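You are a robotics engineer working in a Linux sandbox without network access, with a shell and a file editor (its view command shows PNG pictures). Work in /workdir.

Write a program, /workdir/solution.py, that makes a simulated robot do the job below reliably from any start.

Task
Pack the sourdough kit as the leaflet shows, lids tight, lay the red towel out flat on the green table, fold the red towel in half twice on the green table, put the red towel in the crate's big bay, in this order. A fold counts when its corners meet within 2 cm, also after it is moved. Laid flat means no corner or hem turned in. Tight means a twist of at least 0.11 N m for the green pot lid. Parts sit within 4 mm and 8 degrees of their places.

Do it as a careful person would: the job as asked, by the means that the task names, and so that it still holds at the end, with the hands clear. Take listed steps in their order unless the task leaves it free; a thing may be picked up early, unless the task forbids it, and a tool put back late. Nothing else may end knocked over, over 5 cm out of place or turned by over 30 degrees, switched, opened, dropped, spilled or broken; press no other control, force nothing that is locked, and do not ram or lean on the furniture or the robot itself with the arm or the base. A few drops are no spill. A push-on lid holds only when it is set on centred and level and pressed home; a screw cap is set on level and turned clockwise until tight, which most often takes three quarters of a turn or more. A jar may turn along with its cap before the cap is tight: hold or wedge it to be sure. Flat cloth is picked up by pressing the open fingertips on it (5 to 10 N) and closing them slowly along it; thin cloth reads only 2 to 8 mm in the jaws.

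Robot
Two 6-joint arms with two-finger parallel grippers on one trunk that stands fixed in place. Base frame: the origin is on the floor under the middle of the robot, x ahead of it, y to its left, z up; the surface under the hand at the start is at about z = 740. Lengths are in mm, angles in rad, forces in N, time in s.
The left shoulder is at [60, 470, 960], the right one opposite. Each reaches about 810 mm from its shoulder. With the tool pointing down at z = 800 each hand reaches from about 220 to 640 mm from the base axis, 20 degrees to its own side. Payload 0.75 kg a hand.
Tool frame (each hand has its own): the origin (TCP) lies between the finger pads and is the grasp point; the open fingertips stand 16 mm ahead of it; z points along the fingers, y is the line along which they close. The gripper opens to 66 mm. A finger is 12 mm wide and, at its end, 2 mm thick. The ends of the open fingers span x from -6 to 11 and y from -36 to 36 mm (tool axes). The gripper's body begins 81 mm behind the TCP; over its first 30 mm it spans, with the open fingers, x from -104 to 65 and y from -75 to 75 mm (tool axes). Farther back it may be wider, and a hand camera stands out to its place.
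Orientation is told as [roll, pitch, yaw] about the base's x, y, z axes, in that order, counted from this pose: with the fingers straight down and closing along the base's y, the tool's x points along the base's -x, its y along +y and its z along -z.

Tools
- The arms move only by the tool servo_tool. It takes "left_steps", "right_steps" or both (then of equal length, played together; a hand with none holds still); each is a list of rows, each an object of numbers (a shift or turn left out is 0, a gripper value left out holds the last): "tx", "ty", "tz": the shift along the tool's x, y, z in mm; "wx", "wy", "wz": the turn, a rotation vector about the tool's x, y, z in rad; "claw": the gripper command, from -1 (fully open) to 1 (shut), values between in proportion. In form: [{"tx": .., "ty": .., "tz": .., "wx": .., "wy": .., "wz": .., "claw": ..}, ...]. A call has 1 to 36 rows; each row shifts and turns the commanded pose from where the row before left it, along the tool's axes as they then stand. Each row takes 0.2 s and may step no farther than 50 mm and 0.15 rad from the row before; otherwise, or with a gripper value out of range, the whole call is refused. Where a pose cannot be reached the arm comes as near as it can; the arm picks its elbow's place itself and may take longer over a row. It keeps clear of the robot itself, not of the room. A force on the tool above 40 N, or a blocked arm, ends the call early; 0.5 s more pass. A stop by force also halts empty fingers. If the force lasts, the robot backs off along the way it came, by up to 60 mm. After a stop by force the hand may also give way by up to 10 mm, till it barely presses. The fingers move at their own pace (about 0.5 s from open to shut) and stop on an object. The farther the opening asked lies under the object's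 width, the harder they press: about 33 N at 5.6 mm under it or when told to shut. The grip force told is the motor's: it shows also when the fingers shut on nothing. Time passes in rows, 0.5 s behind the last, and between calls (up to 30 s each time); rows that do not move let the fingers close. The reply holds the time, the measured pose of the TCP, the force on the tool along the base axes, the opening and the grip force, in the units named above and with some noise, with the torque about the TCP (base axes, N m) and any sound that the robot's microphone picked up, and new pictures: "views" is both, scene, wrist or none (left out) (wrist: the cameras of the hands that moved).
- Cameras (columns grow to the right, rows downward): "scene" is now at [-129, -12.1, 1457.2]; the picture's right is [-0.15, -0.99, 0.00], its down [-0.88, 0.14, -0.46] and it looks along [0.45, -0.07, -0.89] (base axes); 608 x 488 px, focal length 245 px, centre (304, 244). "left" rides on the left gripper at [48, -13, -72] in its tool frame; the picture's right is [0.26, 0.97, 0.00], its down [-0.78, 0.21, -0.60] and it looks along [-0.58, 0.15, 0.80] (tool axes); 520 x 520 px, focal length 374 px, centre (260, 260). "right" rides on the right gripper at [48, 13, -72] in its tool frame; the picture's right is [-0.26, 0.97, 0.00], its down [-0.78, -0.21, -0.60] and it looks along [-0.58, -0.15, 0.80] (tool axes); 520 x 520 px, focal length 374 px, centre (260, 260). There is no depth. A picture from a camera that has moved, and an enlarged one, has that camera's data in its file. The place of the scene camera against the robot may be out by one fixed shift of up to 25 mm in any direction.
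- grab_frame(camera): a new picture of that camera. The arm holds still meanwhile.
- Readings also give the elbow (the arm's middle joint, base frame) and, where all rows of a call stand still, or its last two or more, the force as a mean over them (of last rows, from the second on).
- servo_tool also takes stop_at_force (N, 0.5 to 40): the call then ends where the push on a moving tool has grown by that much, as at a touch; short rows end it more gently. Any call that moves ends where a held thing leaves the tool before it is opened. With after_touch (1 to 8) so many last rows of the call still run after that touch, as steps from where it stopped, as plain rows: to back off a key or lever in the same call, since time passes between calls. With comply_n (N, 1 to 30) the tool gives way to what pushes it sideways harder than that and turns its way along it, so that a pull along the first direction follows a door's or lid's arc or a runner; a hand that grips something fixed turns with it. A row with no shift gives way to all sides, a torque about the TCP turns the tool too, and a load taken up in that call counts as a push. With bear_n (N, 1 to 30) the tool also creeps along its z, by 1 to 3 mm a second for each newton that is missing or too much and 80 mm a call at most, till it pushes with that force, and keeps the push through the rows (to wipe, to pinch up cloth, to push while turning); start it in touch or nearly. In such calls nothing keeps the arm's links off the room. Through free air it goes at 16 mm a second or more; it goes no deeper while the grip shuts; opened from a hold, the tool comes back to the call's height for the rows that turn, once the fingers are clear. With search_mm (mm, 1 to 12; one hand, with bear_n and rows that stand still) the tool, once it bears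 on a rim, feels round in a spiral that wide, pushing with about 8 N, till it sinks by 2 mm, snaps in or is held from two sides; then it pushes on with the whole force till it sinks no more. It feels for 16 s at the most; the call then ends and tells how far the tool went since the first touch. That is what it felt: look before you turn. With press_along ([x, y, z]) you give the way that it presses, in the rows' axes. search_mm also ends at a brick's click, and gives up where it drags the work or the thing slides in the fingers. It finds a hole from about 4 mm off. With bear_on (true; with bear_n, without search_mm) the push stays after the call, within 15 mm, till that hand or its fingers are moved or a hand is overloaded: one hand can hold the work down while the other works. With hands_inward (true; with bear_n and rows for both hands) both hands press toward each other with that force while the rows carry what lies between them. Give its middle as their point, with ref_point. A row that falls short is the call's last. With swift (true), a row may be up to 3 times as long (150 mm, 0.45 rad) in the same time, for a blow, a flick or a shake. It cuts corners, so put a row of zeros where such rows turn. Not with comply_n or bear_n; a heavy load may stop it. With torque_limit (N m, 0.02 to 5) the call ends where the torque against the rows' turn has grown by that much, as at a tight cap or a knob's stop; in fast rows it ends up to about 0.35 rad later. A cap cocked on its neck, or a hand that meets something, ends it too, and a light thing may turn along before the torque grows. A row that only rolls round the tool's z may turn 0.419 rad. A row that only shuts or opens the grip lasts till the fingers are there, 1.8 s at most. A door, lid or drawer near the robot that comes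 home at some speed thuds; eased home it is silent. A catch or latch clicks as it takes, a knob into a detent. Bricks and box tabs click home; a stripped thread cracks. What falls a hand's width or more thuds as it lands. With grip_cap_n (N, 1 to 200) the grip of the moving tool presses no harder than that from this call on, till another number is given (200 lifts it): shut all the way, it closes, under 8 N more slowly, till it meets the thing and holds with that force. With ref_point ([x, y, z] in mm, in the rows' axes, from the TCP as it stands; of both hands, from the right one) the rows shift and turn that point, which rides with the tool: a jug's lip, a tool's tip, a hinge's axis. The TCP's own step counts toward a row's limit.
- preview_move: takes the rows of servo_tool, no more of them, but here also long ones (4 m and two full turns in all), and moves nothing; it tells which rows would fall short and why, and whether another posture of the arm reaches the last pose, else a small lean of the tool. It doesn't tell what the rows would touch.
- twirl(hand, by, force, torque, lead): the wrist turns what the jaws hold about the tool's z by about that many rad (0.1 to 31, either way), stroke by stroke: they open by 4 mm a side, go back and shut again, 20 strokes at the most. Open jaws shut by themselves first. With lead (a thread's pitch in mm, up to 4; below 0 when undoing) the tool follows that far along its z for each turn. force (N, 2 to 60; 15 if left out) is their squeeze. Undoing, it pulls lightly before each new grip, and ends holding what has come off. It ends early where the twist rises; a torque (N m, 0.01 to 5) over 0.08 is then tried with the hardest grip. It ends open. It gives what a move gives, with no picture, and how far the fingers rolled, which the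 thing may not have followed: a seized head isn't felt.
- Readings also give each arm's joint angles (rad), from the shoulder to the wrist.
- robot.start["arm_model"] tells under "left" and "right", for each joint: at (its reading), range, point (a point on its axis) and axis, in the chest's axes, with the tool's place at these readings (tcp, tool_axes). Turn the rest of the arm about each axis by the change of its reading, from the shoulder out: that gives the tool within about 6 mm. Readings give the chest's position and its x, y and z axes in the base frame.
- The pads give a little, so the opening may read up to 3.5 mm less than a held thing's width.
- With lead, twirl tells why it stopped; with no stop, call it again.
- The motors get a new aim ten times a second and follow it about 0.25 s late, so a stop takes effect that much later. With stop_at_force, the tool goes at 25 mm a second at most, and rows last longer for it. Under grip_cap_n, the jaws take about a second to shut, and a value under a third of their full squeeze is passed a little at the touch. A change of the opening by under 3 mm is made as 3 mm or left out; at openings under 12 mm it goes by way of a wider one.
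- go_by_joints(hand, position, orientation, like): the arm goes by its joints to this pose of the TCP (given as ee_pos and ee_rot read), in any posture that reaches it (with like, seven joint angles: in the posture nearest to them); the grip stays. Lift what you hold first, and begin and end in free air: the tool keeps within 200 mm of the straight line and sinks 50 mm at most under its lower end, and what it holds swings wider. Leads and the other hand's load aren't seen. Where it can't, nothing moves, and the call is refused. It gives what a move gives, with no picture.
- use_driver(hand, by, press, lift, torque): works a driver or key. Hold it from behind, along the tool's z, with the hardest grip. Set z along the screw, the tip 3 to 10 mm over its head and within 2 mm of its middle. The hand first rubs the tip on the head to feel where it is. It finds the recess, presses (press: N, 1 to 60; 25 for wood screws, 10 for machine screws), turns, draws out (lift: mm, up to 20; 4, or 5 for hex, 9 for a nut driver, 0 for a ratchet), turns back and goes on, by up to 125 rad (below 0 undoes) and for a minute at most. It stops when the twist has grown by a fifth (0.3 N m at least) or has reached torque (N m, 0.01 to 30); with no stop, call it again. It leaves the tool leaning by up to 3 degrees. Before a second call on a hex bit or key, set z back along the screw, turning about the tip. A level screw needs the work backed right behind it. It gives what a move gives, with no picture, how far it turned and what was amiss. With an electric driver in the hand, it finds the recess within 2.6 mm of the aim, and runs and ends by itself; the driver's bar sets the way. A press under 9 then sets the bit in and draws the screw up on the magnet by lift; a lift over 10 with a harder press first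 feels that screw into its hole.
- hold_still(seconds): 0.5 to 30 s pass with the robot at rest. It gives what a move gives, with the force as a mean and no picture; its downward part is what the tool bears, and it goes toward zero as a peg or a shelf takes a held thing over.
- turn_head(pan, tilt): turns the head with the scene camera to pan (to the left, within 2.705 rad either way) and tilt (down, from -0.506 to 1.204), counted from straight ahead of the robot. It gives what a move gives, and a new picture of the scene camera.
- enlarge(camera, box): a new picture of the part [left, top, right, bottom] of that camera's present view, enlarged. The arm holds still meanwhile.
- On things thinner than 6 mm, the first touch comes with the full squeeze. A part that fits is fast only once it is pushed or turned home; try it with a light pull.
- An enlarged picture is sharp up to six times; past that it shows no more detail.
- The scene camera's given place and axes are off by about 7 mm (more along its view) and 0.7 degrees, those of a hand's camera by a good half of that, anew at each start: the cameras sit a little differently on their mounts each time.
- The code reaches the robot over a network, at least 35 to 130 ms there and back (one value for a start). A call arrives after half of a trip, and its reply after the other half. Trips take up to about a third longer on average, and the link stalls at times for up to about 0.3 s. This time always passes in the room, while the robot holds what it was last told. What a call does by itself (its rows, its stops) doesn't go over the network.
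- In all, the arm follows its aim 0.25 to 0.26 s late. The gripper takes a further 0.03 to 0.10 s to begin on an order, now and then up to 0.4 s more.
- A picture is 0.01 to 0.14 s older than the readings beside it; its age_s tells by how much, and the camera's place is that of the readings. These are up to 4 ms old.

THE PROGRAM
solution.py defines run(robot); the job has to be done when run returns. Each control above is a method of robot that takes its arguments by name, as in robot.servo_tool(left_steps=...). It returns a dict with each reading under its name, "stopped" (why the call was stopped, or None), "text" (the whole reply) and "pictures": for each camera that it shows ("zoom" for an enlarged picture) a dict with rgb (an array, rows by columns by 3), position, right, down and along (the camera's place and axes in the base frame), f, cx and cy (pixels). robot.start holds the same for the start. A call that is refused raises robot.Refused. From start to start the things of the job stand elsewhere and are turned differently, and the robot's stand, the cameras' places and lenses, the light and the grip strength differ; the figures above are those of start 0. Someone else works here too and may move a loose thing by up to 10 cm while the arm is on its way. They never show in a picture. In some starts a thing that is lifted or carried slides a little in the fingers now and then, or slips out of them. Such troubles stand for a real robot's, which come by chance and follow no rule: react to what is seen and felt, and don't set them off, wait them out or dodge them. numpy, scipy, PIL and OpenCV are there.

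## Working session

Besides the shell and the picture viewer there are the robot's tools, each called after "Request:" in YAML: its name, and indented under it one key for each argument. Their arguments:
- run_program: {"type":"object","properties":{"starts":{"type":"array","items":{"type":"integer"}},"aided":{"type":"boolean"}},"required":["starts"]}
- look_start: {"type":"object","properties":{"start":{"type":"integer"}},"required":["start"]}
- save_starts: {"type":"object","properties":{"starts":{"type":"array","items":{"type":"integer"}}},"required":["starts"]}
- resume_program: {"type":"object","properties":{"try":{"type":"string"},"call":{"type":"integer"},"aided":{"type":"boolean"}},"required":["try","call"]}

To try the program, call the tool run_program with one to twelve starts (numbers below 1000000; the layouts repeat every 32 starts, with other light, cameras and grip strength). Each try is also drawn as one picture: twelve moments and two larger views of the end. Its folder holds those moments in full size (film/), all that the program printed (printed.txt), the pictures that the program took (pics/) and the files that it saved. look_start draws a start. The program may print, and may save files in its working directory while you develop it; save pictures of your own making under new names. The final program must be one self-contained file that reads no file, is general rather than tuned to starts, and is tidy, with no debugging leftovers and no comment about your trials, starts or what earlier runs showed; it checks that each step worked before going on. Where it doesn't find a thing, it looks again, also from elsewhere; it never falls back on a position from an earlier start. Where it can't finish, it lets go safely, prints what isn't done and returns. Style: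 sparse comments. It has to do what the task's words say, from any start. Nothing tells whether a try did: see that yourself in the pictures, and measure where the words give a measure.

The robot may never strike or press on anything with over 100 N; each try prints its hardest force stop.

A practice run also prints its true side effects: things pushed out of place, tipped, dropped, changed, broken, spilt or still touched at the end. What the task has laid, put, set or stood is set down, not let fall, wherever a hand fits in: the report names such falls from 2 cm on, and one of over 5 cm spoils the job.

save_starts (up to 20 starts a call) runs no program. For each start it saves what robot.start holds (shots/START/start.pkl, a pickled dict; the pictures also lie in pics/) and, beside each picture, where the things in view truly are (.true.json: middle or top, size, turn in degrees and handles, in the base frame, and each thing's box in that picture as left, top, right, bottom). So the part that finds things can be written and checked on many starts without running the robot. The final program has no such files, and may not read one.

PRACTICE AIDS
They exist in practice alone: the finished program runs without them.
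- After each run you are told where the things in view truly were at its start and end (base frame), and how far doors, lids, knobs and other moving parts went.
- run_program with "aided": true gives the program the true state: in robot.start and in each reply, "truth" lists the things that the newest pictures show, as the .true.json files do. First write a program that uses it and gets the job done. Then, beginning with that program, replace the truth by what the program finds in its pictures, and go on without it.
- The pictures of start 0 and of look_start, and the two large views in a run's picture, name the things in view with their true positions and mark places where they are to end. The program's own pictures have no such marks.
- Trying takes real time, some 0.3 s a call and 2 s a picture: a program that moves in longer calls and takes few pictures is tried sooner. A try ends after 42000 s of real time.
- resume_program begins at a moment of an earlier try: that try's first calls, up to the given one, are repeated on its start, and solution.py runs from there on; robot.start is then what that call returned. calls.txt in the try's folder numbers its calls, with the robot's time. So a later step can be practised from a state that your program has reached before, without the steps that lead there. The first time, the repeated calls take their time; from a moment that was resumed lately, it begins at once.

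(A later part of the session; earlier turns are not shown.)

```bash
cd /workdir && cat src/60_kit.py
```

```text
# ---------------------------------------------------------------- packing the kit

CRATE_CORNERS = np.array([[-126, -195, 0], [126, -195, 0], [126, 195, 0], [-126, 195, 0.0]])
LEANS = 0, 10, 20, 27, 34, 40, 46
HOLE_DEPTH = Crate.DECK - Crate.FLOOR
ASIDE = np.array([-0.4, 1, 0])  # the way out of the towel's lane


def holding(part, lean):
    """The pose of a part in the tool frame when the tool leans that many degrees from its axis."""
    height = max(part.height - 20, 27.5) if part.height > 20 else 7 + lean / 30 if part.is_round else 13
    R = downward(0, lean * DEG)
    return inverse(pose(height * Z - R @ PAD, R))


def holding_blade(lean):
    """The same for the standing scraper, held by one end; below 0 the hand's camera is on top."""
    R = downward(np.pi * (lean < 0), lean * DEG)
    return inverse(pose([-28, 0, 46] - R @ PAD, R))


def holding_flat(lean, end):
    """The same for the scraper lying flat, held by its long edges near one end."""
    R = spin(-np.pi / 2 * X) @ downward(np.pi * (lean * end > 0), lean * DEG)
    return inverse(pose([18 * end, abs(lean) / 8 - 1.8, 30] - R @ TIP, R))


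def dragged(C, point, by):
    """Where a crate at C comes to when it is dragged a short way by a point of it."""
    centre = carry(C, -30 * Y)
    lever = np.cross(Z, carry(C, point) - centre) / 160
    shift = np.linalg.solve(np.eye(3) + np.outer(lever, lever), by)
    return pose(centre + shift, spin(lever @ shift / 160 * Z)) @ pose(-centre) @ C


class Packer:
    def __init__(self, rig, scene):
        self.rig, self.scene = rig, scene

    def seat(self, part):
        return self.scene.crate.T @ part.seat

    def relief(self, part):
        """What is in the way of the hand that moves this part."""
        return Relief(self.scene, part, *[pot for pot, lid in zip(self.scene.pots, self.scene.lids) if lid is part])

    def holds(self, part, source, target):
        if part is self.scene.rest:
            return [holding(part, lean) @ turn for lean in range(-36, 46, 9) for turn in (pose(), HALF_TURN)]
        if part is self.scene.scraper:
            return ([holding_blade(lean) for lean in (43, -38)] if tilt(source) < 1 else
                    [holding_flat(lean, end) for lean in range(-35, 46, 10) for end in (1, -1)])
        if target[2, 3] > TABLE + 4 and tilt(target) < 1:
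            return [holding(part, lean) for lean in LEANS[:1 if part is self.scene.lids[0] else 4] if tilt(source) < 1]
        leans = LEANS if tilt(source) < 1 else np.outer((38, 46, 54, 62, 75, 90, 105, 120, 135), (1, -1)).ravel()
        return [holding(part, lean) for lean in leans]

    def transfer(self, relief, arm, part, *places):
        """The cost and the hold of the arm's best way to take the part at the first place and bring it to the last."""
        best = np.inf, None
        for hold in self.holds(part, places[0], places[-1]):
            cost = 0
            for place, play in zip(places, (22, 10)):
                if cost < best[0]:
                    effort, T = relief.best_pose(arm, part, place, hold, play)
                    cost += effort if T is None or part is self.scene.scraper else effort + 20 * (np.pi - tilt(T))
            best = min(best, (cost, hold), key=first)
        return best

    def free_spots(self, relief, room, count=40):
        """Free places on the table, those first that both arms reach best."""
        free = (relief.heights < TABLE + 1) & self.scene.on_table(GRID, 10)
        space = ndimage.distance_transform_edt(free)[::4, ::4] * CELL
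        spots, space = GRID[::4, ::4][space > room], space[space > room]
        beyond = [np.maximum(norm((spots - arm.shoulder)[:, :2], axis=1) - 570, 0) for arm in self.rig.arms]
        spots = spots[np.argsort(beyond[0] + 1.3 * beyond[1] - 2 * np.minimum(space, room + 25))]
        for _ in range(count):
            if len(spots):
                yield standing(spots[0])
                spots = spots[norm(spots - spots[0], axis=1) > 30]

    def waypoints(self, relief, part):
        """Places on the table from which the part is better off, each with the cost of going on from there."""
        right, fallen = self.rig.right, tilt(part.T) > 1
        for spot in itertools.chain(self.free_spots(relief, part.radius + 14, 25), self.free_spots(relief, part.radius + 4, 25)):
            onward = self.transfer(relief, right, part, spot, self.seat(part))[0]
            distance, now = (norm((T[:3, 3] - right.shoulder)[:2]) for T in (spot, part.T))
            if fallen or norm(spot[:3, 3] - part.foot) > 30 and (onward < np.inf or distance < now - 40):
                yield (onward if onward < np.inf else max(distance - 400, 150)), spot
        for spot in self.free_spots(relief, part.height / 2 + 22, 25 * fallen):
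            for arm in self.rig.arms:
                yield 250, part.posed(spot[:3, 3] + part.radius * Z, arm.radial(spot[:3, 3]) - np.pi / 2, True)

    def next_hop(self, part):
        """The arm, the hold and the place (None for its seat) of the part's next move."""
        relief, right = self.relief(part), self.rig.right
        best, tried = (*self.transfer(relief, right, part, part.T, self.seat(part)), right, None), 0
        for onward, spot in self.waypoints(relief, part):
            if best[0] < 45 + 8 * tried:
                break
            for arm in self.rig.arms:
                effort, hold = self.transfer(relief, arm, part, part.T, spot)
                best = min(best, (35 + effort + onward, hold, arm, spot), key=first)
                tried += hold is not None
        cost, hold, arm, spot = best
        if hold is None:
            raise Trouble(f'no hand can take the {part.name}')
        log('hop', part.name, part.foot, arm.side, 'lean %.0f' % (180 - tilt(hold) / DEG), 'to', spot if spot is None else spot[:3, 3], 'cost %.0f' % cost)  #DBG
        return arm, hold, spot

    def take(self, arm, part, hold):
        """Picks the part up, unless the hand's camera shows it to lie otherwise; tells which."""
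        before = part.T
        T = None if hold is None else self.relief(part).best_pose(arm, part, part.T, hold, 22)[1]
        if T is None:
            raise Trouble(f'the {part.name} cannot be reached')
        rise = max(part.top + 14 - carry(T, TIP)[2], 24)
        self.rig.park([other for other in self.rig.arms if other is not arm])
        arm.grip(part.girth(hold) + 22)
        Relief(self.scene).travel({arm: shifted(T, rise * Z)})
        self.scene.sight(arm, part)
        change = gap(before, settled(before, part.T) if part.is_round else part.T)
        if norm(change[:3]) > 7 or norm(change[3:]) > 0.25:
            return False
        T = nudged(before, change) @ inverse(before) @ T
        truth(part)  #DBG
        arm.go(shifted(T, (rise - 6) * Z), shifted(T, 14 * Z), speed=70)
        if arm.lower(shifted(T, -2 * Z) if part.top - carry(T, TIP)[2] < 5 else T, stride=5, push=8) > 5:
            raise Trouble(f'the fingers do not pass the {part.name}')
        if arm.miss(T)[2] < -2.5:
            arm.go(T, speed=20, rest=1)
        log('taking', part.name, arm.miss(T))  #DBG
        self.clasp(arm, part)
        arm.go(shifted(T, 18 * Z), speed=50)
        arm.check_load()
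        return True

    def clasp(self, arm, part):
        hold = inverse(arm.tool) @ part.T
        girth, middle = part.girth(hold), carry(hold, part.height / 2 * Z)
        arm.grip(girth + 9)
        arm.grip(0, 3)
        log('took', part.name, arm.width)  #DBG
        if not max(girth - 6, 1) < arm.width < girth + 3:
            raise Trouble(f'the fingers missed the {part.name}')
        if not part.is_round:
            across = hold[:3, np.abs(hold[1, :3]).argmax()]
            hold = pose(middle, spin(np.cross(across, np.sign(across[1]) * Y))) @ pose(-middle) @ hold
        arm.load, arm.hold, part.was_held = part, shifted(hold, -middle[1] * Y), True

    def release(self, arm, away=40 * Z):
        if arm.load:
            arm.load.T = arm.tool @ arm.hold
        arm.load = None
        arm.grip(min(arm.width + 11, OPEN), 2)
        arm.go(shifted(arm.tool, away), speed=120)

    def put_down(self, arm, spot):
        part = arm.load
        relief = Relief(self.scene, part)
        T = relief.best_pose(arm, part, spot, arm.hold, 8)[1]
        if T is None:
            raise Trouble(f'no room to set the {part.name} down')
        relief.travel({arm: shifted(T, 16 * Z)})
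        self.scene.sight(arm)
        spot = settled(T @ arm.hold, spot)
        T = spot @ inverse(arm.hold)
        arm.go(shifted(T, 7 * Z), speed=50)
        arm.lower(shifted(T, -2 * Z), arm.hold[:3, 3], stride=4, push=5)
        log('put', part.name, arm.miss(T))  #DBG
        self.release(arm)
        truth(part)  #DBG
        part.T = spot

    def over_seat(self, arm, height):
        """Brings the held part over its seat and looks at both; returns the tool pose that seats it."""
        part, crate = arm.load, self.scene.crate
        for _ in range(4):
            relief, before = self.relief(part), crate.T
            T = relief.best_pose(arm, part, self.seat(part), arm.hold, 8)[1]
            if T is None:
                raise Trouble(f'the seat of the {part.name} cannot be reached')
            if norm(arm.miss(T)[:2]) < 15:
                arm.go(shifted(arm.tool, (height - arm.miss(T)[2]) * Z), shifted(T, height * Z), speed=70, rest=2)
                arm.check_load()
            else:
                Relief(self.scene, part).travel({arm: shifted(T, height * Z)})
            if self.scene.sight(arm, crate)[crate] < 0.5:
                self.scene.follow_moved_crate()
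            elif norm(self.seat(part)[:3, 3] - carry(before, part.seat[:3, 3])) < 8:
                truth(part)  #DBG
                return crate.T @ inverse(before) @ T
        raise Trouble('the crate keeps moving')

    def insert(self, arm):
        """Lowers the held pot, brush or lid into its seat."""
        part = arm.load
        depth = 11 if part in self.scene.lids else HOLE_DEPTH
        for attempt in range(6):
            T = self.over_seat(arm, depth + 22)
            T = settled(T @ arm.hold, self.seat(part)) @ inverse(arm.hold)
            goal = shifted(T, 1.1 * (attempt > 1) * heading(2.5 * attempt) - 2 * Z)
            arm.go(shifted(goal, (depth + 15) * Z), speed=50)
            left = arm.lower(goal, arm.hold[:3, 3], push=5.5, gate=depth + 2) - 2
            log('inserted', part.name, attempt, '%.1f' % left)  #DBG
            seated(self, part)  #DBG
            arm.check_load()
            if left < depth - 4:
                return
        raise Trouble(f'the {part.name} does not go into its seat')

    def push(self, arm, forces):
        """Presses down ever harder till a lid snaps on; tells whether it did."""
        start = arm.aim = arm.tool
        for force in forces:
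            if 'snap' in self.rig.sounds or not arm.press(force, start):
                break
            log('  press', force, arm.miss(start), self.rig.reply['right_ft_force'])  #DBG
            if arm.miss(start)[2] < -5:
                break
        arm.press(0, arm.tool)
        return 'snap' in self.rig.sounds

    def press_lid(self, arm):
        """Presses the lid home, first as it is held, then with the shut fingertips."""
        part = arm.load
        snapped = self.push(arm, (8, 14, 20))
        seated(self, part)  #DBG
        self.release(arm, 32 * Z)
        if not snapped:
            arm.grip(0)
            T = shifted(arm.tool, carry(self.seat(part), part.height * Z) - carry(arm.tool, TIP))
            arm.go(shifted(T, 12 * Z), speed=50)
            arm.lower(T, push=4)
            snapped = self.push(arm, (14, 20, 25, 30, 34))
            seated(self, part)  #DBG
            arm.go(shifted(T, 40 * Z), speed=120)
        if not snapped:
            raise Trouble(f'the {part.name} does not snap on')

    def screw_lid(self, arm):
        """Turns the lid on, bearing down so that the pot turns along only once the lid is tight."""
        part, twists, tight = arm.load, [], False
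        for force in (12, 15, 18, 21, 24):
            start = arm.aim = arm.tool
            arm.press(force, start)
            while arm.angles[5] < 2.3 and not tight:
                twists.append(abs(arm.roll(0.42)['right_ft_torque'][2]))
                log('  turn %.2f' % arm.angles[5], arm.miss(start, 0 * Z), twists[-1], [(t['yaw'], t['foot_top_z'][0], t['tilt']) for t in map(DBG['truth'].get, ('green pot lid', 'starter pot')) if t])  #DBG
                tight = len(twists) > 12 and min(twists[-3:]) > np.percentile(twists, 35) + 0.14
            arm.aim = arm.tool
            arm.press(0, arm.tool)
            if tight:
                return self.release(arm)
            arm.grip(OPEN)
            arm.go(shifted(arm.tool, 20 * Z), speed=80)
            arm.roll(-2.6 - arm.angles[5], 0.35)
            R = downward(bearing(-arm.tool[:3, 0]))
            T = pose(self.seat(part)[:3, 3] + 9 * Z - R @ (1, 0, PAD[2]), R)
            arm.go(shifted(T, 14 * Z), speed=60)
            arm.lower(T, stride=4, push=12)
            log('  regrasp', arm.miss(T))  #DBG
            arm.grip(0, 3)
        self.release(arm)
        raise Trouble(f'the {part.name} does not come tight')

    def blade_hold(self):
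        """The cost and the hold of the right hand's best way to put the scraper into its slot."""
        part = self.scene.scraper
        return self.transfer(self.relief(part), self.rig.right, part, self.seat(part))

    def hand_over(self, giver, taker, hold):
        """The hands meet over the middle of the table, and the taker grips the scraper's free end."""
        part, relief = giver.load, self.relief(giver.load)
        hold = max((hold, hold @ HALF_TURN), key=lambda hold: norm(gap(inverse(hold), inverse(giver.hold))[:3]))
        R = Rotation.align_vectors([[0, -arm.sign, -1.1] for arm in (giver, taker)], [giver.hold[2, :3], hold[2, :3]])[0]
        place = pose([390, 0, TABLE], R.as_matrix())
        place[2, 3] += max(relief.depths(carry(place, next(part.corners())))[-1] + 25, 80)
        relief.travel({giver: place @ inverse(giver.hold)})
        self.scene.check_blade(giver)
        T = part.T @ inverse(hold)
        taker.grip(34)
        relief.travel({taker: T @ pose(-70 * Z)})
        giver.check_load()
        taker.go(T @ pose(-25 * Z), speed=70)
        taker.go(T, speed=40, rest=1)
        log('handover', taker.miss(T), giver.strain(giver.tool), taker.strain(T))  #DBG
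        part.T = giver.tool @ giver.hold
        self.clasp(taker, part)
        self.release(giver, -70 * giver.tool[:3, 2])
        self.scene.check_blade(taker)
        self.rig.park([giver])

    def pass_scraper(self):
        """Brings the scraper by way of the left hand into the right; tells whether it lay where it was expected."""
        part, left, right = self.scene.scraper, self.rig.left, self.rig.right
        _, hold, arm = min(((*self.transfer(self.relief(part), arm, part, part.T), arm) for arm in self.rig.arms), key=first)
        if not self.take(arm, part, hold):
            return False
        if arm is right:
            self.hand_over(right, left, holding_blade(43))
        self.hand_over(left, right, self.blade_hold()[1])
        return True

    def slot_in(self, arm):
        """Sets the scraper into the slot at a slant, the corner under the fingers first."""
        part = arm.load
        for aside in (0, 0, 1, -1, 0, 1.8, -1.8, .5, -.5, 0):
            self.over_seat(arm, HOLE_DEPTH + 30)
            self.scene.check_blade(arm)
            seat = self.seat(part)
            T = (seat if seat[:3, 0] @ part.T[:3, 0] > 0 else seat @ HALF_TURN) @ inverse(arm.hold)
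            ahead = unit(T[:3, 2] * (1, 1, 0))
            across = np.cross(ahead, Z)
            corner = seat[:3, 3] - 40 * ahead
            point = carry(inverse(T), corner)
            slanted = pose(corner, spin(9 * DEG * across) @ T[:3, :3]) @ pose(-point)
            goal = shifted(slanted, 3 * ahead + aside * across + (HOLE_DEPTH - 5) * Z)
            arm.go(shifted(goal, 20 * Z), speed=50)
            left = arm.lower(goal, point, gate=5)
            log('corner', aside, '%.1f' % left)  #DBG
            if left < 2 and arm.lower(shifted(slanted, 1.5 * Z), point) < 3:
                arm.go(shifted(T, 2 * Z), speed=20, touching=True)
                return
            seated(self, part)  #DBG
        raise Trouble('the scraper does not go into its slot')

    def reach_gap(self, C):
        """How far the holes of a crate at C lie outside the right arm's easy reach."""
        holes = norm((carry(C, [(x, y, 0) for x, y, _ in Crate.HOLES]) - self.rig.right.shoulder)[:, :2], axis=1)
        return max(holes[0] - 555, holes.max() - 580, 290 - holes.min(), 0)

    def shortfall(self, C):
        """The same, and how nearly the slot points at the shoulder, which would leave the wrist straight."""
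        askew = abs(C[:3, 1] @ heading(self.rig.right.radial(carry(C, Crate.SLOT))))
        return self.reach_gap(C) + 120 * max(0.55 - askew, 0) * (self.scene.scraper not in self.scene.packed)

    def crate_is_handy(self):
        return self.reach_gap(self.scene.crate.T) < 12 and (self.scene.scraper in self.scene.packed or self.blade_hold()[0] < 32)

    def plan_drag(self, shortfall, base):
        """The tool poses of the drag by a wall that best makes up the crate's shortfall and keeps its base on the table."""
        scene, arm = self.scene, self.rig.right
        relief, whole = Relief(scene, scene.crate, *scene.packed), Relief(scene, scene.crate)
        rim = np.vstack([line(a, b, Z, 10)[:, 0] for a, b in zip(CRATE_CORNERS, np.roll(CRATE_CORNERS, 1, 0))])
        walls = [(x, 192.5, 0) for x in (-85, -40, 0, 40, 85)] + [(x, y, 90) for x in (-123.5, 123.5) for y in (-30, 20, 90, 155)]
        room = max(relief.depths(carry(scene.crate.T, rim) + Z)[1], 0)
        options = []
        for (x, y, yaw), half in itertools.product(walls, (0, 180)):
            grasp = pose((x, y, 26), downward((yaw + half) * DEG)) @ pose(-PAD)
            effort = whole.cost(arm, scene.crate.T @ grasp, hand_points(34))
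            for way in map(heading, np.arange(0, 360, 20) * DEG) if effort < np.inf else ():
                C, path = scene.crate.T, [scene.crate.T @ grasp]
                for distance in range(15, 230, 15):
                    C = dragged(C, (x, y, 0), 15 * way)
                    path = path + [C @ grasp]
                    if (not scene.on_table(carry(C, base)).all() or arm.strain(path[-1]) > 0.8
                            or relief.depths(carry(C, rim) + Z)[1] > room):
                        break
                    pushed = way @ unit(carry(C, -30 * Y) - path[-1][:3, 3])
                    options.append((effort / 2 + distance * (1.3 + 0.3 * pushed) + 6 * shortfall(dragged(C, (x, y, 0), -12 * way)), path))
        if not options:
            raise Trouble('the crate cannot be drawn nearer')
        return min(options, key=first)[1]

    def drag_crate(self, shortfall, base=0.9 * CRATE_CORNERS):
        scene, arm, crate = self.scene, self.rig.right, self.scene.crate
        path, before = self.plan_drag(shortfall, base), crate.T
        log('drag', path[0][:3, 3], tw(gap(path[0], path[-1])), shortfall(crate.T), shortfall(path[-1] @ inverse(path[0]) @ crate.T), 'crate to', (path[-1] @ inverse(path[0]) @ crate.T)[:3, 3])  #DBG
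        arm.grip(34)
        Relief(scene).travel({arm: shifted(path[0], 40 * Z)})
        if scene.sight(arm, crate)[crate] < 0.3 or norm(crate.foot - before[:3, 3]) > 10:
            raise Trouble('the crate is no longer where it was')
        path = [crate.T @ inverse(before) @ T for T in path]
        arm.go(shifted(path[0], 12 * Z), speed=70)
        if arm.lower(path[0], stride=5, push=8) > 6:
            raise Trouble('the fingers do not pass the wall of the crate')
        arm.grip(0, 3)
        self.rig.follow({arm: path + [shifted(path[-1], (path[-1] - path[-2])[:3, 3] / 3)]}, touching=True)
        log('drawn', arm.miss(path[-1]), arm.width, self.rig.reply['right_ft_force'])  #DBG
        arm.go(arm.tool, touching=True)
        arm.grip(20)
        self.release(arm)

    def place_crate(self, shortfall):
        for tolerance in range(18, 44, 2):
            if shortfall(self.scene.crate.T) < tolerance:
                return
            try:
                self.drag_crate(shortfall, CRATE_CORNERS * (0.45, 0.6, 0) - 25 * Y)
            except Trouble as trouble:
                log('TROUBLE', trouble)  #DBG
                self.let_go()
            self.scene.survey()
            truth(self.scene.crate)  #DBG
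        raise Trouble('the crate does not go where it is needed')

    def push_crate_aside(self):
        """Makes room for the towel, with the bay toward it and within reach."""
        limit = max(self.scene.table.foot[1] - 245, -210)
        self.place_crate(lambda C: np.maximum([carry(C, CRATE_CORNERS)[:, 1].max() - limit, 450 - C[0, 3],
                                               norm((carry(C, Crate.BAY) - self.rig.right.shoulder)[:2]) - 540,
                                               2 * abs(wrap(bearing(C[:3, 0]) - 10 * DEG)) / DEG - 40], 0).sum())

    def fetch_crate(self):
        """Brings the bay where both hands reach it, with the pots to its right."""
        goals = np.array([carry(standing((395 + 1.2 * slant, -168), slant * DEG), CRATE_CORNERS - Crate.BAY * Y)
                          for slant in range(4, 19, 2)])
        self.place_crate(lambda C: norm(goals - carry(C, CRATE_CORNERS), axis=(1, 2)).min() / 2)

    def move_rest(self, places, is_done):
        rest, arm = self.scene.rest, self.rig.left
        for _ in range(6):
            if rest.T is None or is_done(rest.T):
                return
            try:
                relief = self.relief(rest)
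                options = [(*self.transfer(relief, arm, rest, rest.T, place), place) for place in places]
                _, hold, place = min(options, key=lambda option: option[0] - option[2][:3, 3] @ ASIDE)
                if self.take(arm, rest, hold):
                    self.put_down(arm, place)
            except Trouble as trouble:
                log('TROUBLE', trouble)  #DBG
                self.let_go()
            self.scene.survey()
            truth(rest)  #DBG
        raise Trouble('the scraper rest cannot be moved')

    def set_rest_aside(self):
        """Takes the scraper's rest out of the towel's way."""
        near, left, _ = carry(self.scene.table.T, [-350, 600, 0])
        corner = np.array([max(near + 55, 295), min(left - 32, 500), TABLE])
        places = [standing(corner + (x, -22 * abs(np.sin(yaw)), 0), yaw) for x in (0, 70, 140) for yaw in np.arange(8) * np.pi / 4]
        self.move_rest(places, lambda T: T[:3, 3] @ ASIDE > min(corner @ ASIDE - 30, 240))

    def put_rest_back(self):
        home = self.scene.home
        self.move_rest([home], lambda T: norm(gap(home, T)[:3]) < 15 and norm(gap(home, T)[3:]) < 10 * DEG)

    def fetch(self, part):
        """Gets the part into the right hand, by way of the table where one hand cannot do it."""
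        for _ in range(8):
            if part is self.scene.scraper:
                if self.pass_scraper():
                    return
                continue
            arm, hold, spot = self.next_hop(part)
            if self.take(arm, part, hold):
                if spot is None:
                    return
                self.put_down(arm, spot)
        raise Trouble(f'the {part.name} cannot be brought to its seat')

    def advance(self, part):
        arm = self.rig.right
        if part in self.scene.lids or norm(part.foot - self.seat(part)[:3, 3]) > 4:
            self.fetch(part)
            self.rig.sounds = ''
            self.slot_in(arm) if part is self.scene.scraper else self.insert(arm)
            if part is self.scene.lids[0]:
                self.screw_lid(arm)
            elif part in self.scene.lids:
                self.press_lid(arm)
            else:
                self.release(arm)
        log('DONE', part.name)  #DBG
        seated(self, part)  #DBG
        self.scene.packed.append(part)
        self.scene.follow_crate()

    def let_go(self):
        """Sets down whatever the hands hold, and lifts them clear."""
        for arm in sorted(self.rig.arms, key=lambda arm: bool(arm.load)):
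            if arm.load:
                relief = Relief(self.scene, arm.load)
                spots = list(self.free_spots(relief, arm.load.radius + 14))
                spots += [arm.load.posed(spot[:3, 3] + arm.load.width / 2 * Z, yaw, True) for spot in spots for yaw in range(6)]
                with contextlib.suppress(Trouble, ValueError):
                    self.put_down(arm, min(spots, key=lambda T: relief.best_pose(arm, arm.load, T, arm.hold, 8)[0] + 99 * tilt(T)))
            if arm.load or arm.tool[2, 3] < 860:
                self.release(arm)
            self.rig.park([arm])

    def pack(self):
        scene, drags = self.scene, 0
        for _ in range(len(scene.parts) + 20):
            part = next((part for part in scene.parts if part not in scene.packed), None)
            if part is None:
                return
            try:
                if part.T is None:
                    scene.search(part)
                if drags < 5 and not self.crate_is_handy():
                    drags += 1
                    self.drag_crate(self.shortfall)
                else:
                    self.advance(part)
            except Trouble as trouble:
                log('TROUBLE', trouble)  #DBG
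                self.let_go()
            scene.survey(part)
            truth(part); truth(scene.crate)  #DBG
        raise Trouble('not packed: ' + ', '.join(part.name for part in scene.parts if part not in scene.packed))
```

```bash
cd /workdir && cat src/70_towel.py src/75_fold.py | head -c 29000
```

```text
# ---------------------------------------------------------------- seeing the towel

LONG, SHORT = 393.0, 353.0
STRIPES = 34.0  # their distance from the long hems
Tip = collections.namedtuple('Tip', 'point out angle hem')


def quadrangle(points):
    """The near right, far right, far left and near left corner, from a line fitted to each side."""
    box = np.c_[cv2.boxPoints(cv2.minAreaRect(np.float32(points[:, :2]))), points[:4, 2]]
    box = box[np.argsort([bearing(corner - box.mean(0)) for corner in box])]
    lines = []
    for a, b in zip(np.roll(box, 1, 0), box):
        along, inward = unit(b - a), np.cross(Z, unit(b - a))
        s, depth = (points - a) @ along, (points - a) @ inward
        near = (np.abs(s / norm(b - a) - 0.5) < 0.38) & (depth < 0.4 * depth.max())
        slope, offset = stats.siegelslopes(depth[near], s[near]) if near.sum() > 20 else (0, 0)
        normal = inward - slope * along
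        lines.append(np.r_[normal[:2], -offset - normal @ a])
    meets = np.cross(lines, np.roll(lines, -1, 0))
    return np.c_[meets[:, :2] / meets[:, 2:], box[:, 2]]


class Outline:
    """The towel's outline in a scene picture, cast on the plane at z, and its pointed places."""

    def __init__(self, view, z=TABLE + 2):
        self.red = red = morph(view.tint('red') > 0.5, cv2.MORPH_OPEN, 1)
        pale = (view.tint('table') < 0.3) & (view.rgb[..., 1] > 0.9 * np.median(view.rgb[..., 1]))
        self.view, self.stripes = view, np.float32(pale & ~red & morph(red, cv2.MORPH_CLOSE, 14))
        patches = blobs(morph(red | (self.stripes > 0), cv2.MORPH_CLOSE, 4), 3000)
        if not patches:
            raise Trouble('the towel is not in view')
        pixels = max(cv2.findContours(np.uint8(patches[0]), cv2.RETR_EXTERNAL, cv2.CHAIN_APPROX_NONE)[0], key=len)
        points = ndimage.gaussian_filter1d(view.onto(pixels[:, 0], z), 1.5, axis=0, mode='wrap')
        run = np.r_[0, np.cumsum(norm(np.diff(points, axis=0), axis=1))]
        self.points = np.stack([np.interp(np.arange(0, run[-1], 2.0), run, column) for column in points.T], 1)
        self.area = cv2.contourArea(np.float32(self.points[:, :2])) / (LONG * SHORT)
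        self.corners = quadrangle(self.points)
        self.sides = norm(self.corners - np.roll(self.corners, 1, 0), axis=1)  # near, right, far, left
        before, after = (unit(np.roll(self.points, 18 * way, 0) - np.roll(self.points, 3 * way, 0)) for way in (1, -1))
        angles = np.arctan2(np.cross(after, before)[:, 2], (before * after).sum(1)) % (2 * np.pi)
        bulge = self.points - ndimage.gaussian_filter1d(self.points, 8, axis=0, mode='wrap')
        height = norm(bulge, axis=1) * (angles < 140 * DEG)
        peaks = (height > 2) & (height == ndimage.maximum_filter1d(height, 25, mode='wrap'))
        self.tips = [self.tip(k, -unit(before[k] + after[k]), angles[k]) for k in np.flatnonzero(peaks)]
        show_outline(view, self)  #DBG

    def tip(self, k, out, angle):
        """The stripes run beside the long hem, so they end in the other edge of a true corner."""
        inside = np.roll(self.points, -k, 0) - 9 * out
        before, after = (sample(self.stripes, self.view.project(inside[way * np.arange(4, 23)])).mean() for way in (-1, 1))
        is_corner = abs(before - after) > 0.15 and 60 * DEG < angle < 125 * DEG
        hem = spin(np.sign(before - after) * 135 * DEG * Z) @ out if is_corner else None
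        return Tip(self.points[k] + 1.5 * out, out, angle, hem)

    def extreme(self, way):
        """The tip that sticks out farthest that way."""
        point = self.points[(self.points @ way).argmax()]
        close = self.points[norm(self.points - point, axis=1) < 45]
        return min([tip for tip in self.tips if norm(tip.point - point) < 25]
                   + [Tip(point, unit(point - close.mean(0)), np.pi, None)], key=lambda tip: tip.angle)

    def trailing(self, arm):
        return self.extreme(unit([-1, 0.45 * arm.sign, 0]))

    def near_tips(self):
        return [self.extreme(unit([-1, side, 0])) for side in (1, -1)]

    def middles(self):
        """The places on the near, right, far and left side that lie halfway between the very tips of the corners."""
        before, after = (unit(self.corners - np.roll(self.corners, way, 0)) for way in (1, -1))
        tips = np.array([self.points[far > far.max() - 3].mean(0) for far in unit(before + after) @ self.points.T])
        halfway = (tips + np.roll(tips, 1, 0)) / 2
        edge = self.points[cKDTree(self.points).query(halfway, 21)[1]].mean(1)
        return edge + ((halfway - edge) * before).sum(1, keepdims=True) * before

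    def has_moved(self, view):
        return (morph(view.tint('red') > 0.5, cv2.MORPH_OPEN, 2) & ~morph(self.red, cv2.MORPH_DILATE, 6)).sum() > 800

    def stripe_depths(self, left, right):
        """How far the stripes lie behind the edge between the two points, at places along it; 0 where none show."""
        edge = self.points[cKDTree(self.points).query(np.linspace(left, right, 16)[1:-1])[1]]
        depths = np.arange(0, 80, 2.0)
        marks = sample(self.stripes, self.view.project(edge[:, None] + depths[:, None] * np.cross(unit(left - right), Z)))
        return (marks.sum(1) > 3) * (marks @ depths) / (marks.sum(1) + 1e-6)

    def is_hem(self, left, right, tolerance=9):
        return (np.abs(self.stripe_depths(left, right) - STRIPES) < tolerance).mean() > 0.75

    def shows_long_hem(self):
        """Whether a long hem faces the robot, turned in or not."""
        left, right = (tip.point for tip in self.near_tips())
        return self.area > 0.5 and norm(left - right) > 0.8 * LONG and (self.stripe_depths(left, right) > 0).mean() > 0.8

    def shows_whole_hem(self):
        left, right = self.near_tips()
        return (self.area > 0.5 and abs(norm(left.point - right.point) - LONG) < 18
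                and max(left.angle, right.angle) < 120 * DEG and self.is_hem(left.point, right.point))

    def flaw(self):
        """How far it strays from a four-sided shape."""
        sides = np.vstack([np.linspace(a, b, 30) for a, b in zip(np.roll(self.corners, 1, 0), self.corners)])
        return cKDTree(self.points).query(sides)[0].max()

    def measures(self, width, depth, tolerance):
        return np.abs(self.sides - (width, depth, width, depth)).max() < tolerance

    def is_flat(self):
        return self.measures(LONG, SHORT, 16) and self.flaw() < 15 and self.is_hem(*self.corners[[3, 0]])
# ---------------------------------------------------------------- handling the towel

GAPE = 50.0
Grasp = collections.namedtuple('Grasp', 'point way play')  # the fingers close along way, give or take play degrees


def tip_grasp(tip):
    """A pinch with the outer fingertip just inside the tip; at a true corner it closes across the long hem."""
    if tip.hem is None:
        return Grasp(tip.point - (GAPE / 2 + 10) * tip.out, -tip.out, 40 if tip.angle < 75 * DEG else 90)
    side = -np.sqrt(2) * tip.out - tip.hem
    way = unit(side + 0.18 * tip.hem)
    return Grasp(tip.point + 14 * tip.hem + 6 * side + GAPE / 2 * way, way, 20)


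def limb(arm, T):
    """Points of the hand and the forearm."""
    q = arm.joints(T)
    elbow = arm.shoulder + spin(q[0] * Z) @ spin(q[1] * Y) @ UPPER
    core = np.vstack([np.linspace(carry(T, -110 * Z), wrist(T), 4), np.linspace(wrist(T), elbow, 10)])
    return np.vstack([carry(T, hand_points(GAPE))] + [core + 35 * way for way in (X, Y, Z, -X, -Y, -Z)])


class Hands:
    """Pinches, carries and lets go of cloth."""

    def __init__(self, rig, scene):
        self.rig, self.scene = rig, scene
        self.holding = []  # the latest last

    def span(self):
        return norm(self.holding[0].tip - self.holding[-1].tip)

    def move(self, *legs, speed=210.0, rest=0):
        arrived = self.rig.go(*legs, speed=speed, rest=rest, touching=len(legs[0]) > 1)
        log('  moved', arrived, [(arm.side, arm.miss(T), arm.width, int(180 - tilt(T) / DEG), self.rig.reply[arm.side + '_ft_force']) for arm, T in legs[-1].items()])  #DBG
        if not arrived:
            self.jaws(self.holding, [0])
        if any(arm.width < 0.8 for arm in self.holding):
            raise Trouble('the towel slipped out of the fingers')
        if not arrived:
            self.rig.go(legs[-1], speed=speed / 2)

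    def jaws(self, arms, widths, shifts=None):
        """Takes the fingers through the widths while the hands shift evenly; tells whether they got to the end."""
        rows = {arm.side + '_steps': [{'claw': float(1 - 2 * width / OPEN)} for width in widths] for arm in arms}
        for arm, shift in (shifts or {}).items():
            path = [shifted(arm.aim, (k + 1) / len(widths) * shift) for k in range(len(widths)) if shift.any()]
            for row, step in zip(rows[arm.side + '_steps'], arm.rows(path)):
                row.update(step)
        stopped = self.rig.call('servo_tool', **rows)['stopped']
        for arm in arms if stopped else ():
            arm.resync()
        return not stopped

    def bear(self, poses, force):
        self.rig.follow({arm: arm.path(shifted(T, 8 * Z), 90) + arm.path(arm.pressing(force, T), 70, shifted(T, 8 * Z))
                         for arm, T in poses.items()}, touching=True)

    def approach(self, poses, gape):
        self.jaws(poses, [gape])
        Relief(self.scene, 'towel').travel({arm: shifted(T, 40 * Z) for arm, T in poses.items()}, 0)

    def pinch(self, poses, ways, gape=GAPE):
        """The outer fingertips gather the cloth along the ways, or with no way both do; tells whether all hold some."""
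        shut = {arm: shifted(T, gape / 2 * ways[arm]) for arm, T in poses.items()}
        stride = 5 if np.any(list(ways.values())) else 10
        for _ in range(3):
            self.bear({arm: shifted(T, -gape / 2 * ways[arm]) for arm, T in shut.items()}, 9)
            if self.jaws(poses, np.linspace(gape, 0, 2 + int(gape / stride))[1:], {arm: gape / 2 * ways[arm] for arm in poses}):
                break
            gape = max(arm.width for arm in poses)
        for arm, T in shut.items(): log('pinch', arm.side, carry(T, TIP), 'lean %.0f' % (180 - tilt(T) / DEG), arm.miss(T), arm.width, gape)  #DBG
        self.rig.go({arm: shifted(T, 12 * Z) for arm, T in shut.items()}, speed=50)
        self.holding += poses
        return all(arm.width > 0.8 for arm in poses)

    def smooth_out(self, poses, ways, gape=GAPE):
        """Opens the fingers while they bear down, the outer ones against the ways, which spreads the pleats again."""
        self.bear(poses, 6)
        self.jaws(poses, np.linspace(12, gape, 6), {arm: -(gape / 2 + 4) * way for arm, way in ways.items()})
        log('  smoothed', [(arm.side, arm.miss(T), arm.width) for arm, T in poses.items()])  #DBG
        self.withdraw(poses)

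    def slip_off(self, way, pleat=25):
        """Opens the fingers a little and goes on that way, so that a pleat of that height falls forward."""
        self.jaws(self.holding, (14, 24))
        self.withdraw(self.holding, (pleat * (0.55 * way + 0.24 * Z), (pleat / 2 + 17) * way + 45 * Z))

    def let_go(self, arms):
        """Lowers what these hands hold, and opens them there."""
        relief, goals = Relief(self.scene, 'towel'), {}
        for arm in set(arms) & set(self.holding):
            room = -relief.depths(carry(arm.tool, hand_points(GAPE)))[2]
            if room > 30:
                goals[arm] = reaching(arm, arm.tip - (room - 15) * Z, arm.tool[:3, :3])
        if goals:
            self.rig.go(goals)
        self.jaws(arms, [GAPE])
        self.withdraw(arms)

    def withdraw(self, arms, steps=(20 * Z,)):
        self.holding = [arm for arm in self.holding if arm not in arms]
        legs = [{arm: shifted(arm.tool, step) for arm in arms} for step in steps]
        self.rig.go(*legs, {arm: T @ pose(-40 * Z) for arm, T in legs[-1].items()}, speed=130)
        self.rig.park(arms)

    def recover(self):
        """Takes away the hands that hold nothing."""
        self.holding = [arm for arm in self.holding if arm.width > 0.8]
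        empty = [arm for arm in self.rig.arms if arm not in self.holding]
        if empty:
            self.let_go(empty)


class Drape:
    """The towel as both hands hold it on a line, with cloth that long hanging from them.

    The line is given by its middle and by the bearing across it, away from the robot."""

    def __init__(self, hands, length, at_edge=False, splay=-90 * DEG, gape=GAPE):
        self.hands, self.arms, self.gape = hands, hands.rig.arms, gape
        self.length, self.drop, self.at_edge, self.splay = length, length + 12, at_edge, splay
        self.middle = self.angle = self.span = None

    def poses(self, middle, angle, wider=0):
        """Close together the hands lean apart, the far-reaching one more."""
        crowded, aside = np.interp(self.span, (170, 290), (1, 0)), np.clip(middle[1] / 20, -9, 9)
        return {arm: reaching(arm, middle + arm.sign * (self.span / 2 + wider) * heading(angle + np.pi / 2),
                              downward(angle + arm.sign * self.splay, crowded * (23 - arm.sign * aside) * DEG))
                for arm in self.arms}

    def ways(self):
        return {arm: self.at_edge * heading(self.angle - arm.sign * (np.pi / 2 - abs(self.splay))) for arm in self.arms}

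    def approach(self, left, right):
        self.middle, self.span = np.r_[(left + right)[:2] / 2, TABLE + 2], max(norm(left - right), 140)
        self.angle = bearing(np.cross(left - right, Z))
        self.hands.approach(self.poses(self.middle + 30 * Z, self.angle, 30 * (self.span < 250)), self.gape)

    def pick_up(self):
        poses, ways = self.poses(self.middle, self.angle), self.ways()
        self.hands.move({arm: shifted(T, 35 * Z) for arm, T in poses.items()}, speed=120)
        held = self.hands.pinch(poses, ways, self.gape)
        left, right = (carry(poses[arm], TIP) + self.gape / 2 * ways[arm] for arm in self.arms)
        self.middle, self.span = (left + right) / 2 + 12 * Z, norm(left - right)
        if held:
            self.span *= 1.022
            self.sweep(self.middle, self.angle, *[(0.3 * z * self.at_edge, z) for z in (70, self.drop + 40)])
        else:
            self.smooth_out()
        return held

    def sweep(self, origin, angle, *offsets, speed=150, rest=0):
        """Takes the line through places given by how far they lie behind and above the origin."""
        legs = []
        for behind, above in offsets:
            middle = origin + behind * heading(angle) + above * Z
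            count = int(max(norm(middle - self.middle) / (0.2 * speed), abs(angle - self.angle) / 0.09)) + 2
            legs += list(map(self.poses, np.linspace(self.middle, middle, count), np.linspace(self.angle, angle, count)))[1:]
            self.middle, self.angle = middle, angle
        self.hands.move(*legs, speed=240, rest=rest)

    def lay(self, end, angle, lead):
        """Lays the cloth down toward the end. Its lowest edge lands too far off by lead and is brushed back at once."""
        drop = self.drop
        self.sweep(end, angle, (drop + lead - 22, drop + 55))
        self.sweep(end, angle, (drop + lead, drop + 40), (drop + lead, drop + 7), speed=100, rest=2)
        snap(self.hands.rig, 'hung')  #DBG
        self.sweep(end, angle, (drop - 50, drop - 25), (.45 * drop, .63 * drop), (.18 * drop, .33 * drop), (15, 26), (0, 14), speed=120)
        snap(self.hands.rig, 'laid')  #DBG

    def smooth_out(self):
        self.span -= 4
        self.hands.smooth_out(self.poses(self.middle - 12 * Z, self.angle), self.ways())


class Folder:
    """Works in a lane of the table to the left of the crate; its origin is the middle of the flat towel's near hem."""

    def __init__(self, rig, scene):
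        self.rig, self.scene, self.hands = rig, scene, Hands(rig, scene)
        self.rounds = iter(range(36))

    @property
    def origin(self):
        crate = carry(self.scene.crate.T, CRATE_CORNERS)[:, 1].max()
        return np.array([max(self.scene.table.foot[0] - 340, 268), np.clip(crate + 245, 30, 120), TABLE])

    def picture(self):
        return self.rig.overview(self.origin + [[-25, -400, 0], [-25, 400, 0], [480, 0, 0]], 1040)

    def look(self, height=2):
        return Outline(self.picture(), TABLE + height)

    def pinching(self, arm, grasp, relief):
        """The cost and the tool pose of the best way to make that pinch."""
        others = [cKDTree(limb(other, other.tool)) for other in self.hands.holding if other is not arm]
        options = []
        for half, off in itertools.product((-90, 90), range(-grasp.play, grasp.play + 1, 10)):
            yaw = bearing(grasp.way) + (half + off) * DEG
            for least in (0, 14, 28):
                T = reaching(arm, grasp.point, downward(yaw), least, yaw)
                cost = relief.cost(arm, shifted(T, 6 * Z), hand_points(GAPE), 35) / 3 + abs(off) + (180 - tilt(T) / DEG) / 2
                if cost < np.inf and all(other.query(limb(arm, T))[0].min() > 20 for other in others):
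                    options.append((cost + 15 * abs(wrap(yaw - arm.radial(grasp.point))), T))
                    break
        return min(options, key=first, default=(np.inf, None))

    def pinch(self, plan):
        """Pinches the towel where plan(outline) says, farther in after each miss."""
        relief = Relief(self.scene, 'towel')
        for gape in (GAPE, GAPE + 8, OPEN):
            poses, ways = {}, {}
            for arm, grasp in plan(self.look()).items():
                point = grasp.point + 0.7 * (gape - GAPE) * grasp.way
                cost, poses[arm] = self.pinching(arm, grasp._replace(point=point), relief)
                if cost == np.inf:
                    raise Trouble('the towel cannot be reached')
                ways[arm] = poses[arm][:3, 1] * np.sign(poses[arm][:3, 1] @ grasp.way)
            self.hands.approach(poses, gape)
            if self.hands.pinch(poses, ways, gape):
                return
            self.hands.let_go(poses)
        raise Trouble('the fingers miss the towel')

    def first_grip(self, outline):
        """Both near corners if the towel lies fairly open, or else its handiest tip."""
        relief = Relief(self.scene, 'towel')
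        both = {arm: tip_grasp(tip) for arm, tip in zip(self.rig.arms, outline.near_tips())}
        if ((outline.area > 0.6 or outline.shows_long_hem()) and norm(np.subtract(*[g.point for g in both.values()])) > 240
                and all(self.pinching(arm, grasp, relief)[0] < np.inf for arm, grasp in both.items())):
            return both
        tips = sorted(outline.tips, key=lambda tip: tip.angle)[:3]
        tips += [outline.extreme(way)._replace(angle=np.pi, hem=None) for way in (Y, -Y, -X)]
        _, arm, tip = min(((self.pinching(arm, tip_grasp(tip), relief)[0] / 3 + tip.angle / DEG + 30 * (tip.hem is None)
                            + 100 * (tip.point[0] < 265), arm, tip) for arm in self.rig.arms for tip in tips), key=first)
        return {arm: tip_grasp(tip)}

    def regrip(self, outline):
        """A hand takes the trailing corner on its side: the free hand, or else the one with the older grip.

        Where the towel hangs by a diagonal, that hand holds on toward which the corner's long hem runs."""
        holding = self.hands.holding
        arm, keeper = sorted(self.rig.arms, key=lambda arm: arm is holding[-1])
        if arm in holding:
            if outline.shows_long_hem():
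                return self.hands.let_go(self.rig.arms)
            if self.hands.span() > LONG:
                hems = {arm: outline.trailing(arm).hem for arm in (arm, keeper)}
                arm = next((arm for arm, hem in hems.items() if hem is not None and hem[1] * arm.sign < 0), arm)
            self.hands.let_go([arm])
            if outline.area < 0.38:
                return
        self.pinch(lambda outline: {arm: tip_grasp(outline.trailing(arm))})

    def hanging(self, x, ys, z, least=0):
        return {arm: reaching(arm, np.array([x, y, TABLE + max(z, 15)]), downward(-arm.sign * 50 * DEG), least)
                for arm, y in ys.items()}

    def stretch(self):
        """Moves the hands apart till the towel holds them back; returns their places across the lane."""
        middle, span = self.origin[1], max(self.hands.span(), 200)
        while span < 520:
            self.hands.move(self.hanging(430, {arm: middle + arm.sign * span / 2 for arm in self.rig.arms}, 420))
            if self.hands.span() < span - 8:
                break
            span += 20
        log('span', span, self.hands.span())  #DBG
        return {arm: middle + arm.sign * (self.hands.span() / 2 + 1) for arm in self.rig.arms}

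    def hanging_length(self):
        outline, top = self.look(), self.hands.holding[0].tip
        eye, lowest = outline.view.eye, outline.extreme(-X).point
        bottom = eye + (lowest - eye) * (top[0] - 8 - eye[0]) / (lowest[0] - eye[0])
        log('length', top[2] - bottom[2], top)  #DBG
        return np.clip(top[2] - bottom[2], 150, 490)

    def trail(self):
        """Lets the towel hang and draws it away over the table, so that its lowest part trails toward the robot."""
        holding = self.hands.holding
        top = max(arm.tip[2] for arm in holding) + 60
        self.hands.move({arm: reaching(arm, np.r_[arm.tip[:2], top], arm.tool[:3, :3]) for arm in holding})
        if len(holding) == 1:
            lanes = [{holding[0]: holding[0].sign * y} for y in (70, 0, 0, 40, 130)]
            self.hands.move(self.hanging(390, lanes.pop(0), 540), rest=3)
        else:
            lanes = [self.stretch()] * 4
        length = self.hanging_length()
        self.hands.move(self.hanging(232, lanes[0], length + 35), rest=3)
        self.hands.move(*[self.hanging(x, ys, length + z, 24)
                          for (x, z), ys in zip(((240, 15), (410, -65), (583, -290)), lanes[1:])], speed=160)

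    def lift(self, drape, plan, height=2):
        """Lifts the towel by the two points that plan(outline, deeper) gives, farther in after each miss."""
        for deeper in (0, 2, 4, 6):
            outline = self.look(height)
            drape.approach(*plan(outline, deeper))
            if outline.has_moved(self.picture()):
                log('MOVED')  #DBG
                self.rig.park()
            elif drape.pick_up():
                return drape
        raise Trouble('the fingers miss the towel')

    def lay_out(self):
        """Lifts the towel by its near corners and draws it over the table toward the robot."""
        def plan(outline, deeper):
            left, right = (tip.point for tip in outline.near_tips())
            along = (26 + deeper) * unit(left - right)
            return left + np.cross(along, Z) - along, right + np.cross(along, Z) + along

        drape = self.lift(Drape(self.hands, SHORT - 44, True, 45 * DEG), plan)
        drape.lay(self.origin + 44 * X, 0, 13)
        drape.smooth_out()

    def iron(self, outline):
        """Strokes the far corners flat: the inner fingertip pins the cloth, the outer one skims over it."""
        relief, poses, ways = Relief(self.scene, 'towel'), {}, {}
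        for arm, corner in zip(self.rig.arms, outline.corners[[2, 1]]):
            way = unit(outline.corners.mean(0) - corner)
            cost, T = self.pinching(arm, Grasp(corner + 20 * way, way, 30), relief)
            if cost < np.inf:
                ways[arm] = way = unit(T[:3, 1] * (T[:3, 1] @ way))
                poses[arm] = pose(corner + 54 * way, spin(3 * DEG * np.cross(Z, way)) @ T[:3, :3]) @ pose(-TIP)
        if poses:
            self.hands.approach(poses, 0)
            self.hands.smooth_out(poses, ways, 56)

    def flatten(self):
        laid = 0
        for _ in self.rounds:
            try:
                outline = self.look()
                if self.hands.holding:
                    self.regrip(outline)
                elif outline.is_flat():
                    return
                elif outline.shows_whole_hem() and laid < 2:
                    laid += 1
                    self.lay_out()
                    outline = self.look()
                    if outline.measures(LONG, SHORT, 22):
                        self.iron(outline)
                else:
                    laid = 0
                    self.pinch(self.first_grip)
            except Trouble as trouble:
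                log('TROUBLE', trouble)  #DBG
                self.hands.recover()
            while self.hands.holding:
                try:
                    self.trail()
                    break
                except Trouble as trouble:
                    log('TROUBLE', trouble)  #DBG
                    self.hands.let_go(sorted(self.hands.holding, key=lambda arm: arm.width)[:1])
        raise Trouble('the towel does not lie flat')

    def halve(self, length, sides, margins, spine, angle, lead, height):
        """Lifts the towel by the middles of two sides, so that both halves hang, and lays them down together."""
        def plan(outline, deeper):
            left, right = outline.middles()[sides]
            along = unit(left - right)
            return np.array([left - (margins[0] + deeper) * along, right + margins[1] * along]) + 2.5 * np.cross(along, Z)

        self.lift(Drape(self.hands, (length - GAPE) / 2), plan, height).lay(spine + GAPE / 2 * heading(angle), angle, lead)
        self.hands.slip_off(-heading(angle))
        return self.look(height + 3)

    def fold_lengthwise(self):
        """Leaves the doubled towel aslant, so that each hand reaches the middle of one long side."""
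        x = max(self.origin[0] + 65, 355)
        outline = self.halve(SHORT, [3, 1], (18, 18), np.array([x, 1.3 * x - 376, TABLE]), 25 * DEG, 20, 2)
        log('fold1', np.int32(outline.stripe_depths(*outline.corners[[1, 2]])))  #DBG
        return outline.measures(LONG, SHORT / 2, 22)

    def fold_across(self):
        spine = np.array([max(self.origin[0] + 15, 310), 145, TABLE])
        return self.halve(LONG, [2, 0], (20, 12), spine, -15 * DEG, 48, 5).measures(SHORT / 2, LONG / 2, 22)

    def stow(self):
        """Scoops the folded towel up by its last fold and draws it into the bay over the far wall, which combs it."""
        def plan(outline, deeper):
            left, right = outline.corners[[3, 0]]
            along = unit(left - right)
            return np.array([left - 22 * along, right + 16 * along]) + (gape / 2 - 10 + deeper) * np.cross(along, Z)

        gape = OPEN
        gape = DBG.get('gape', gape)  #DBG
        crate = self.scene.crate
        angle = bearing(crate.T[:3, 0])
        drape = self.lift(Drape(self.hands, LONG / 2 - gape + 10, True, gape=gape), plan, 8)
        drape.lay(carry(crate.T, Crate.BAY) - (drape.length - LONG / 4) * heading(angle), angle, 48)
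        self.hands.slip_off(-heading(angle), gape - 15)
        return self.look(12).measures(SHORT / 2, LONG / 2, 28)
```

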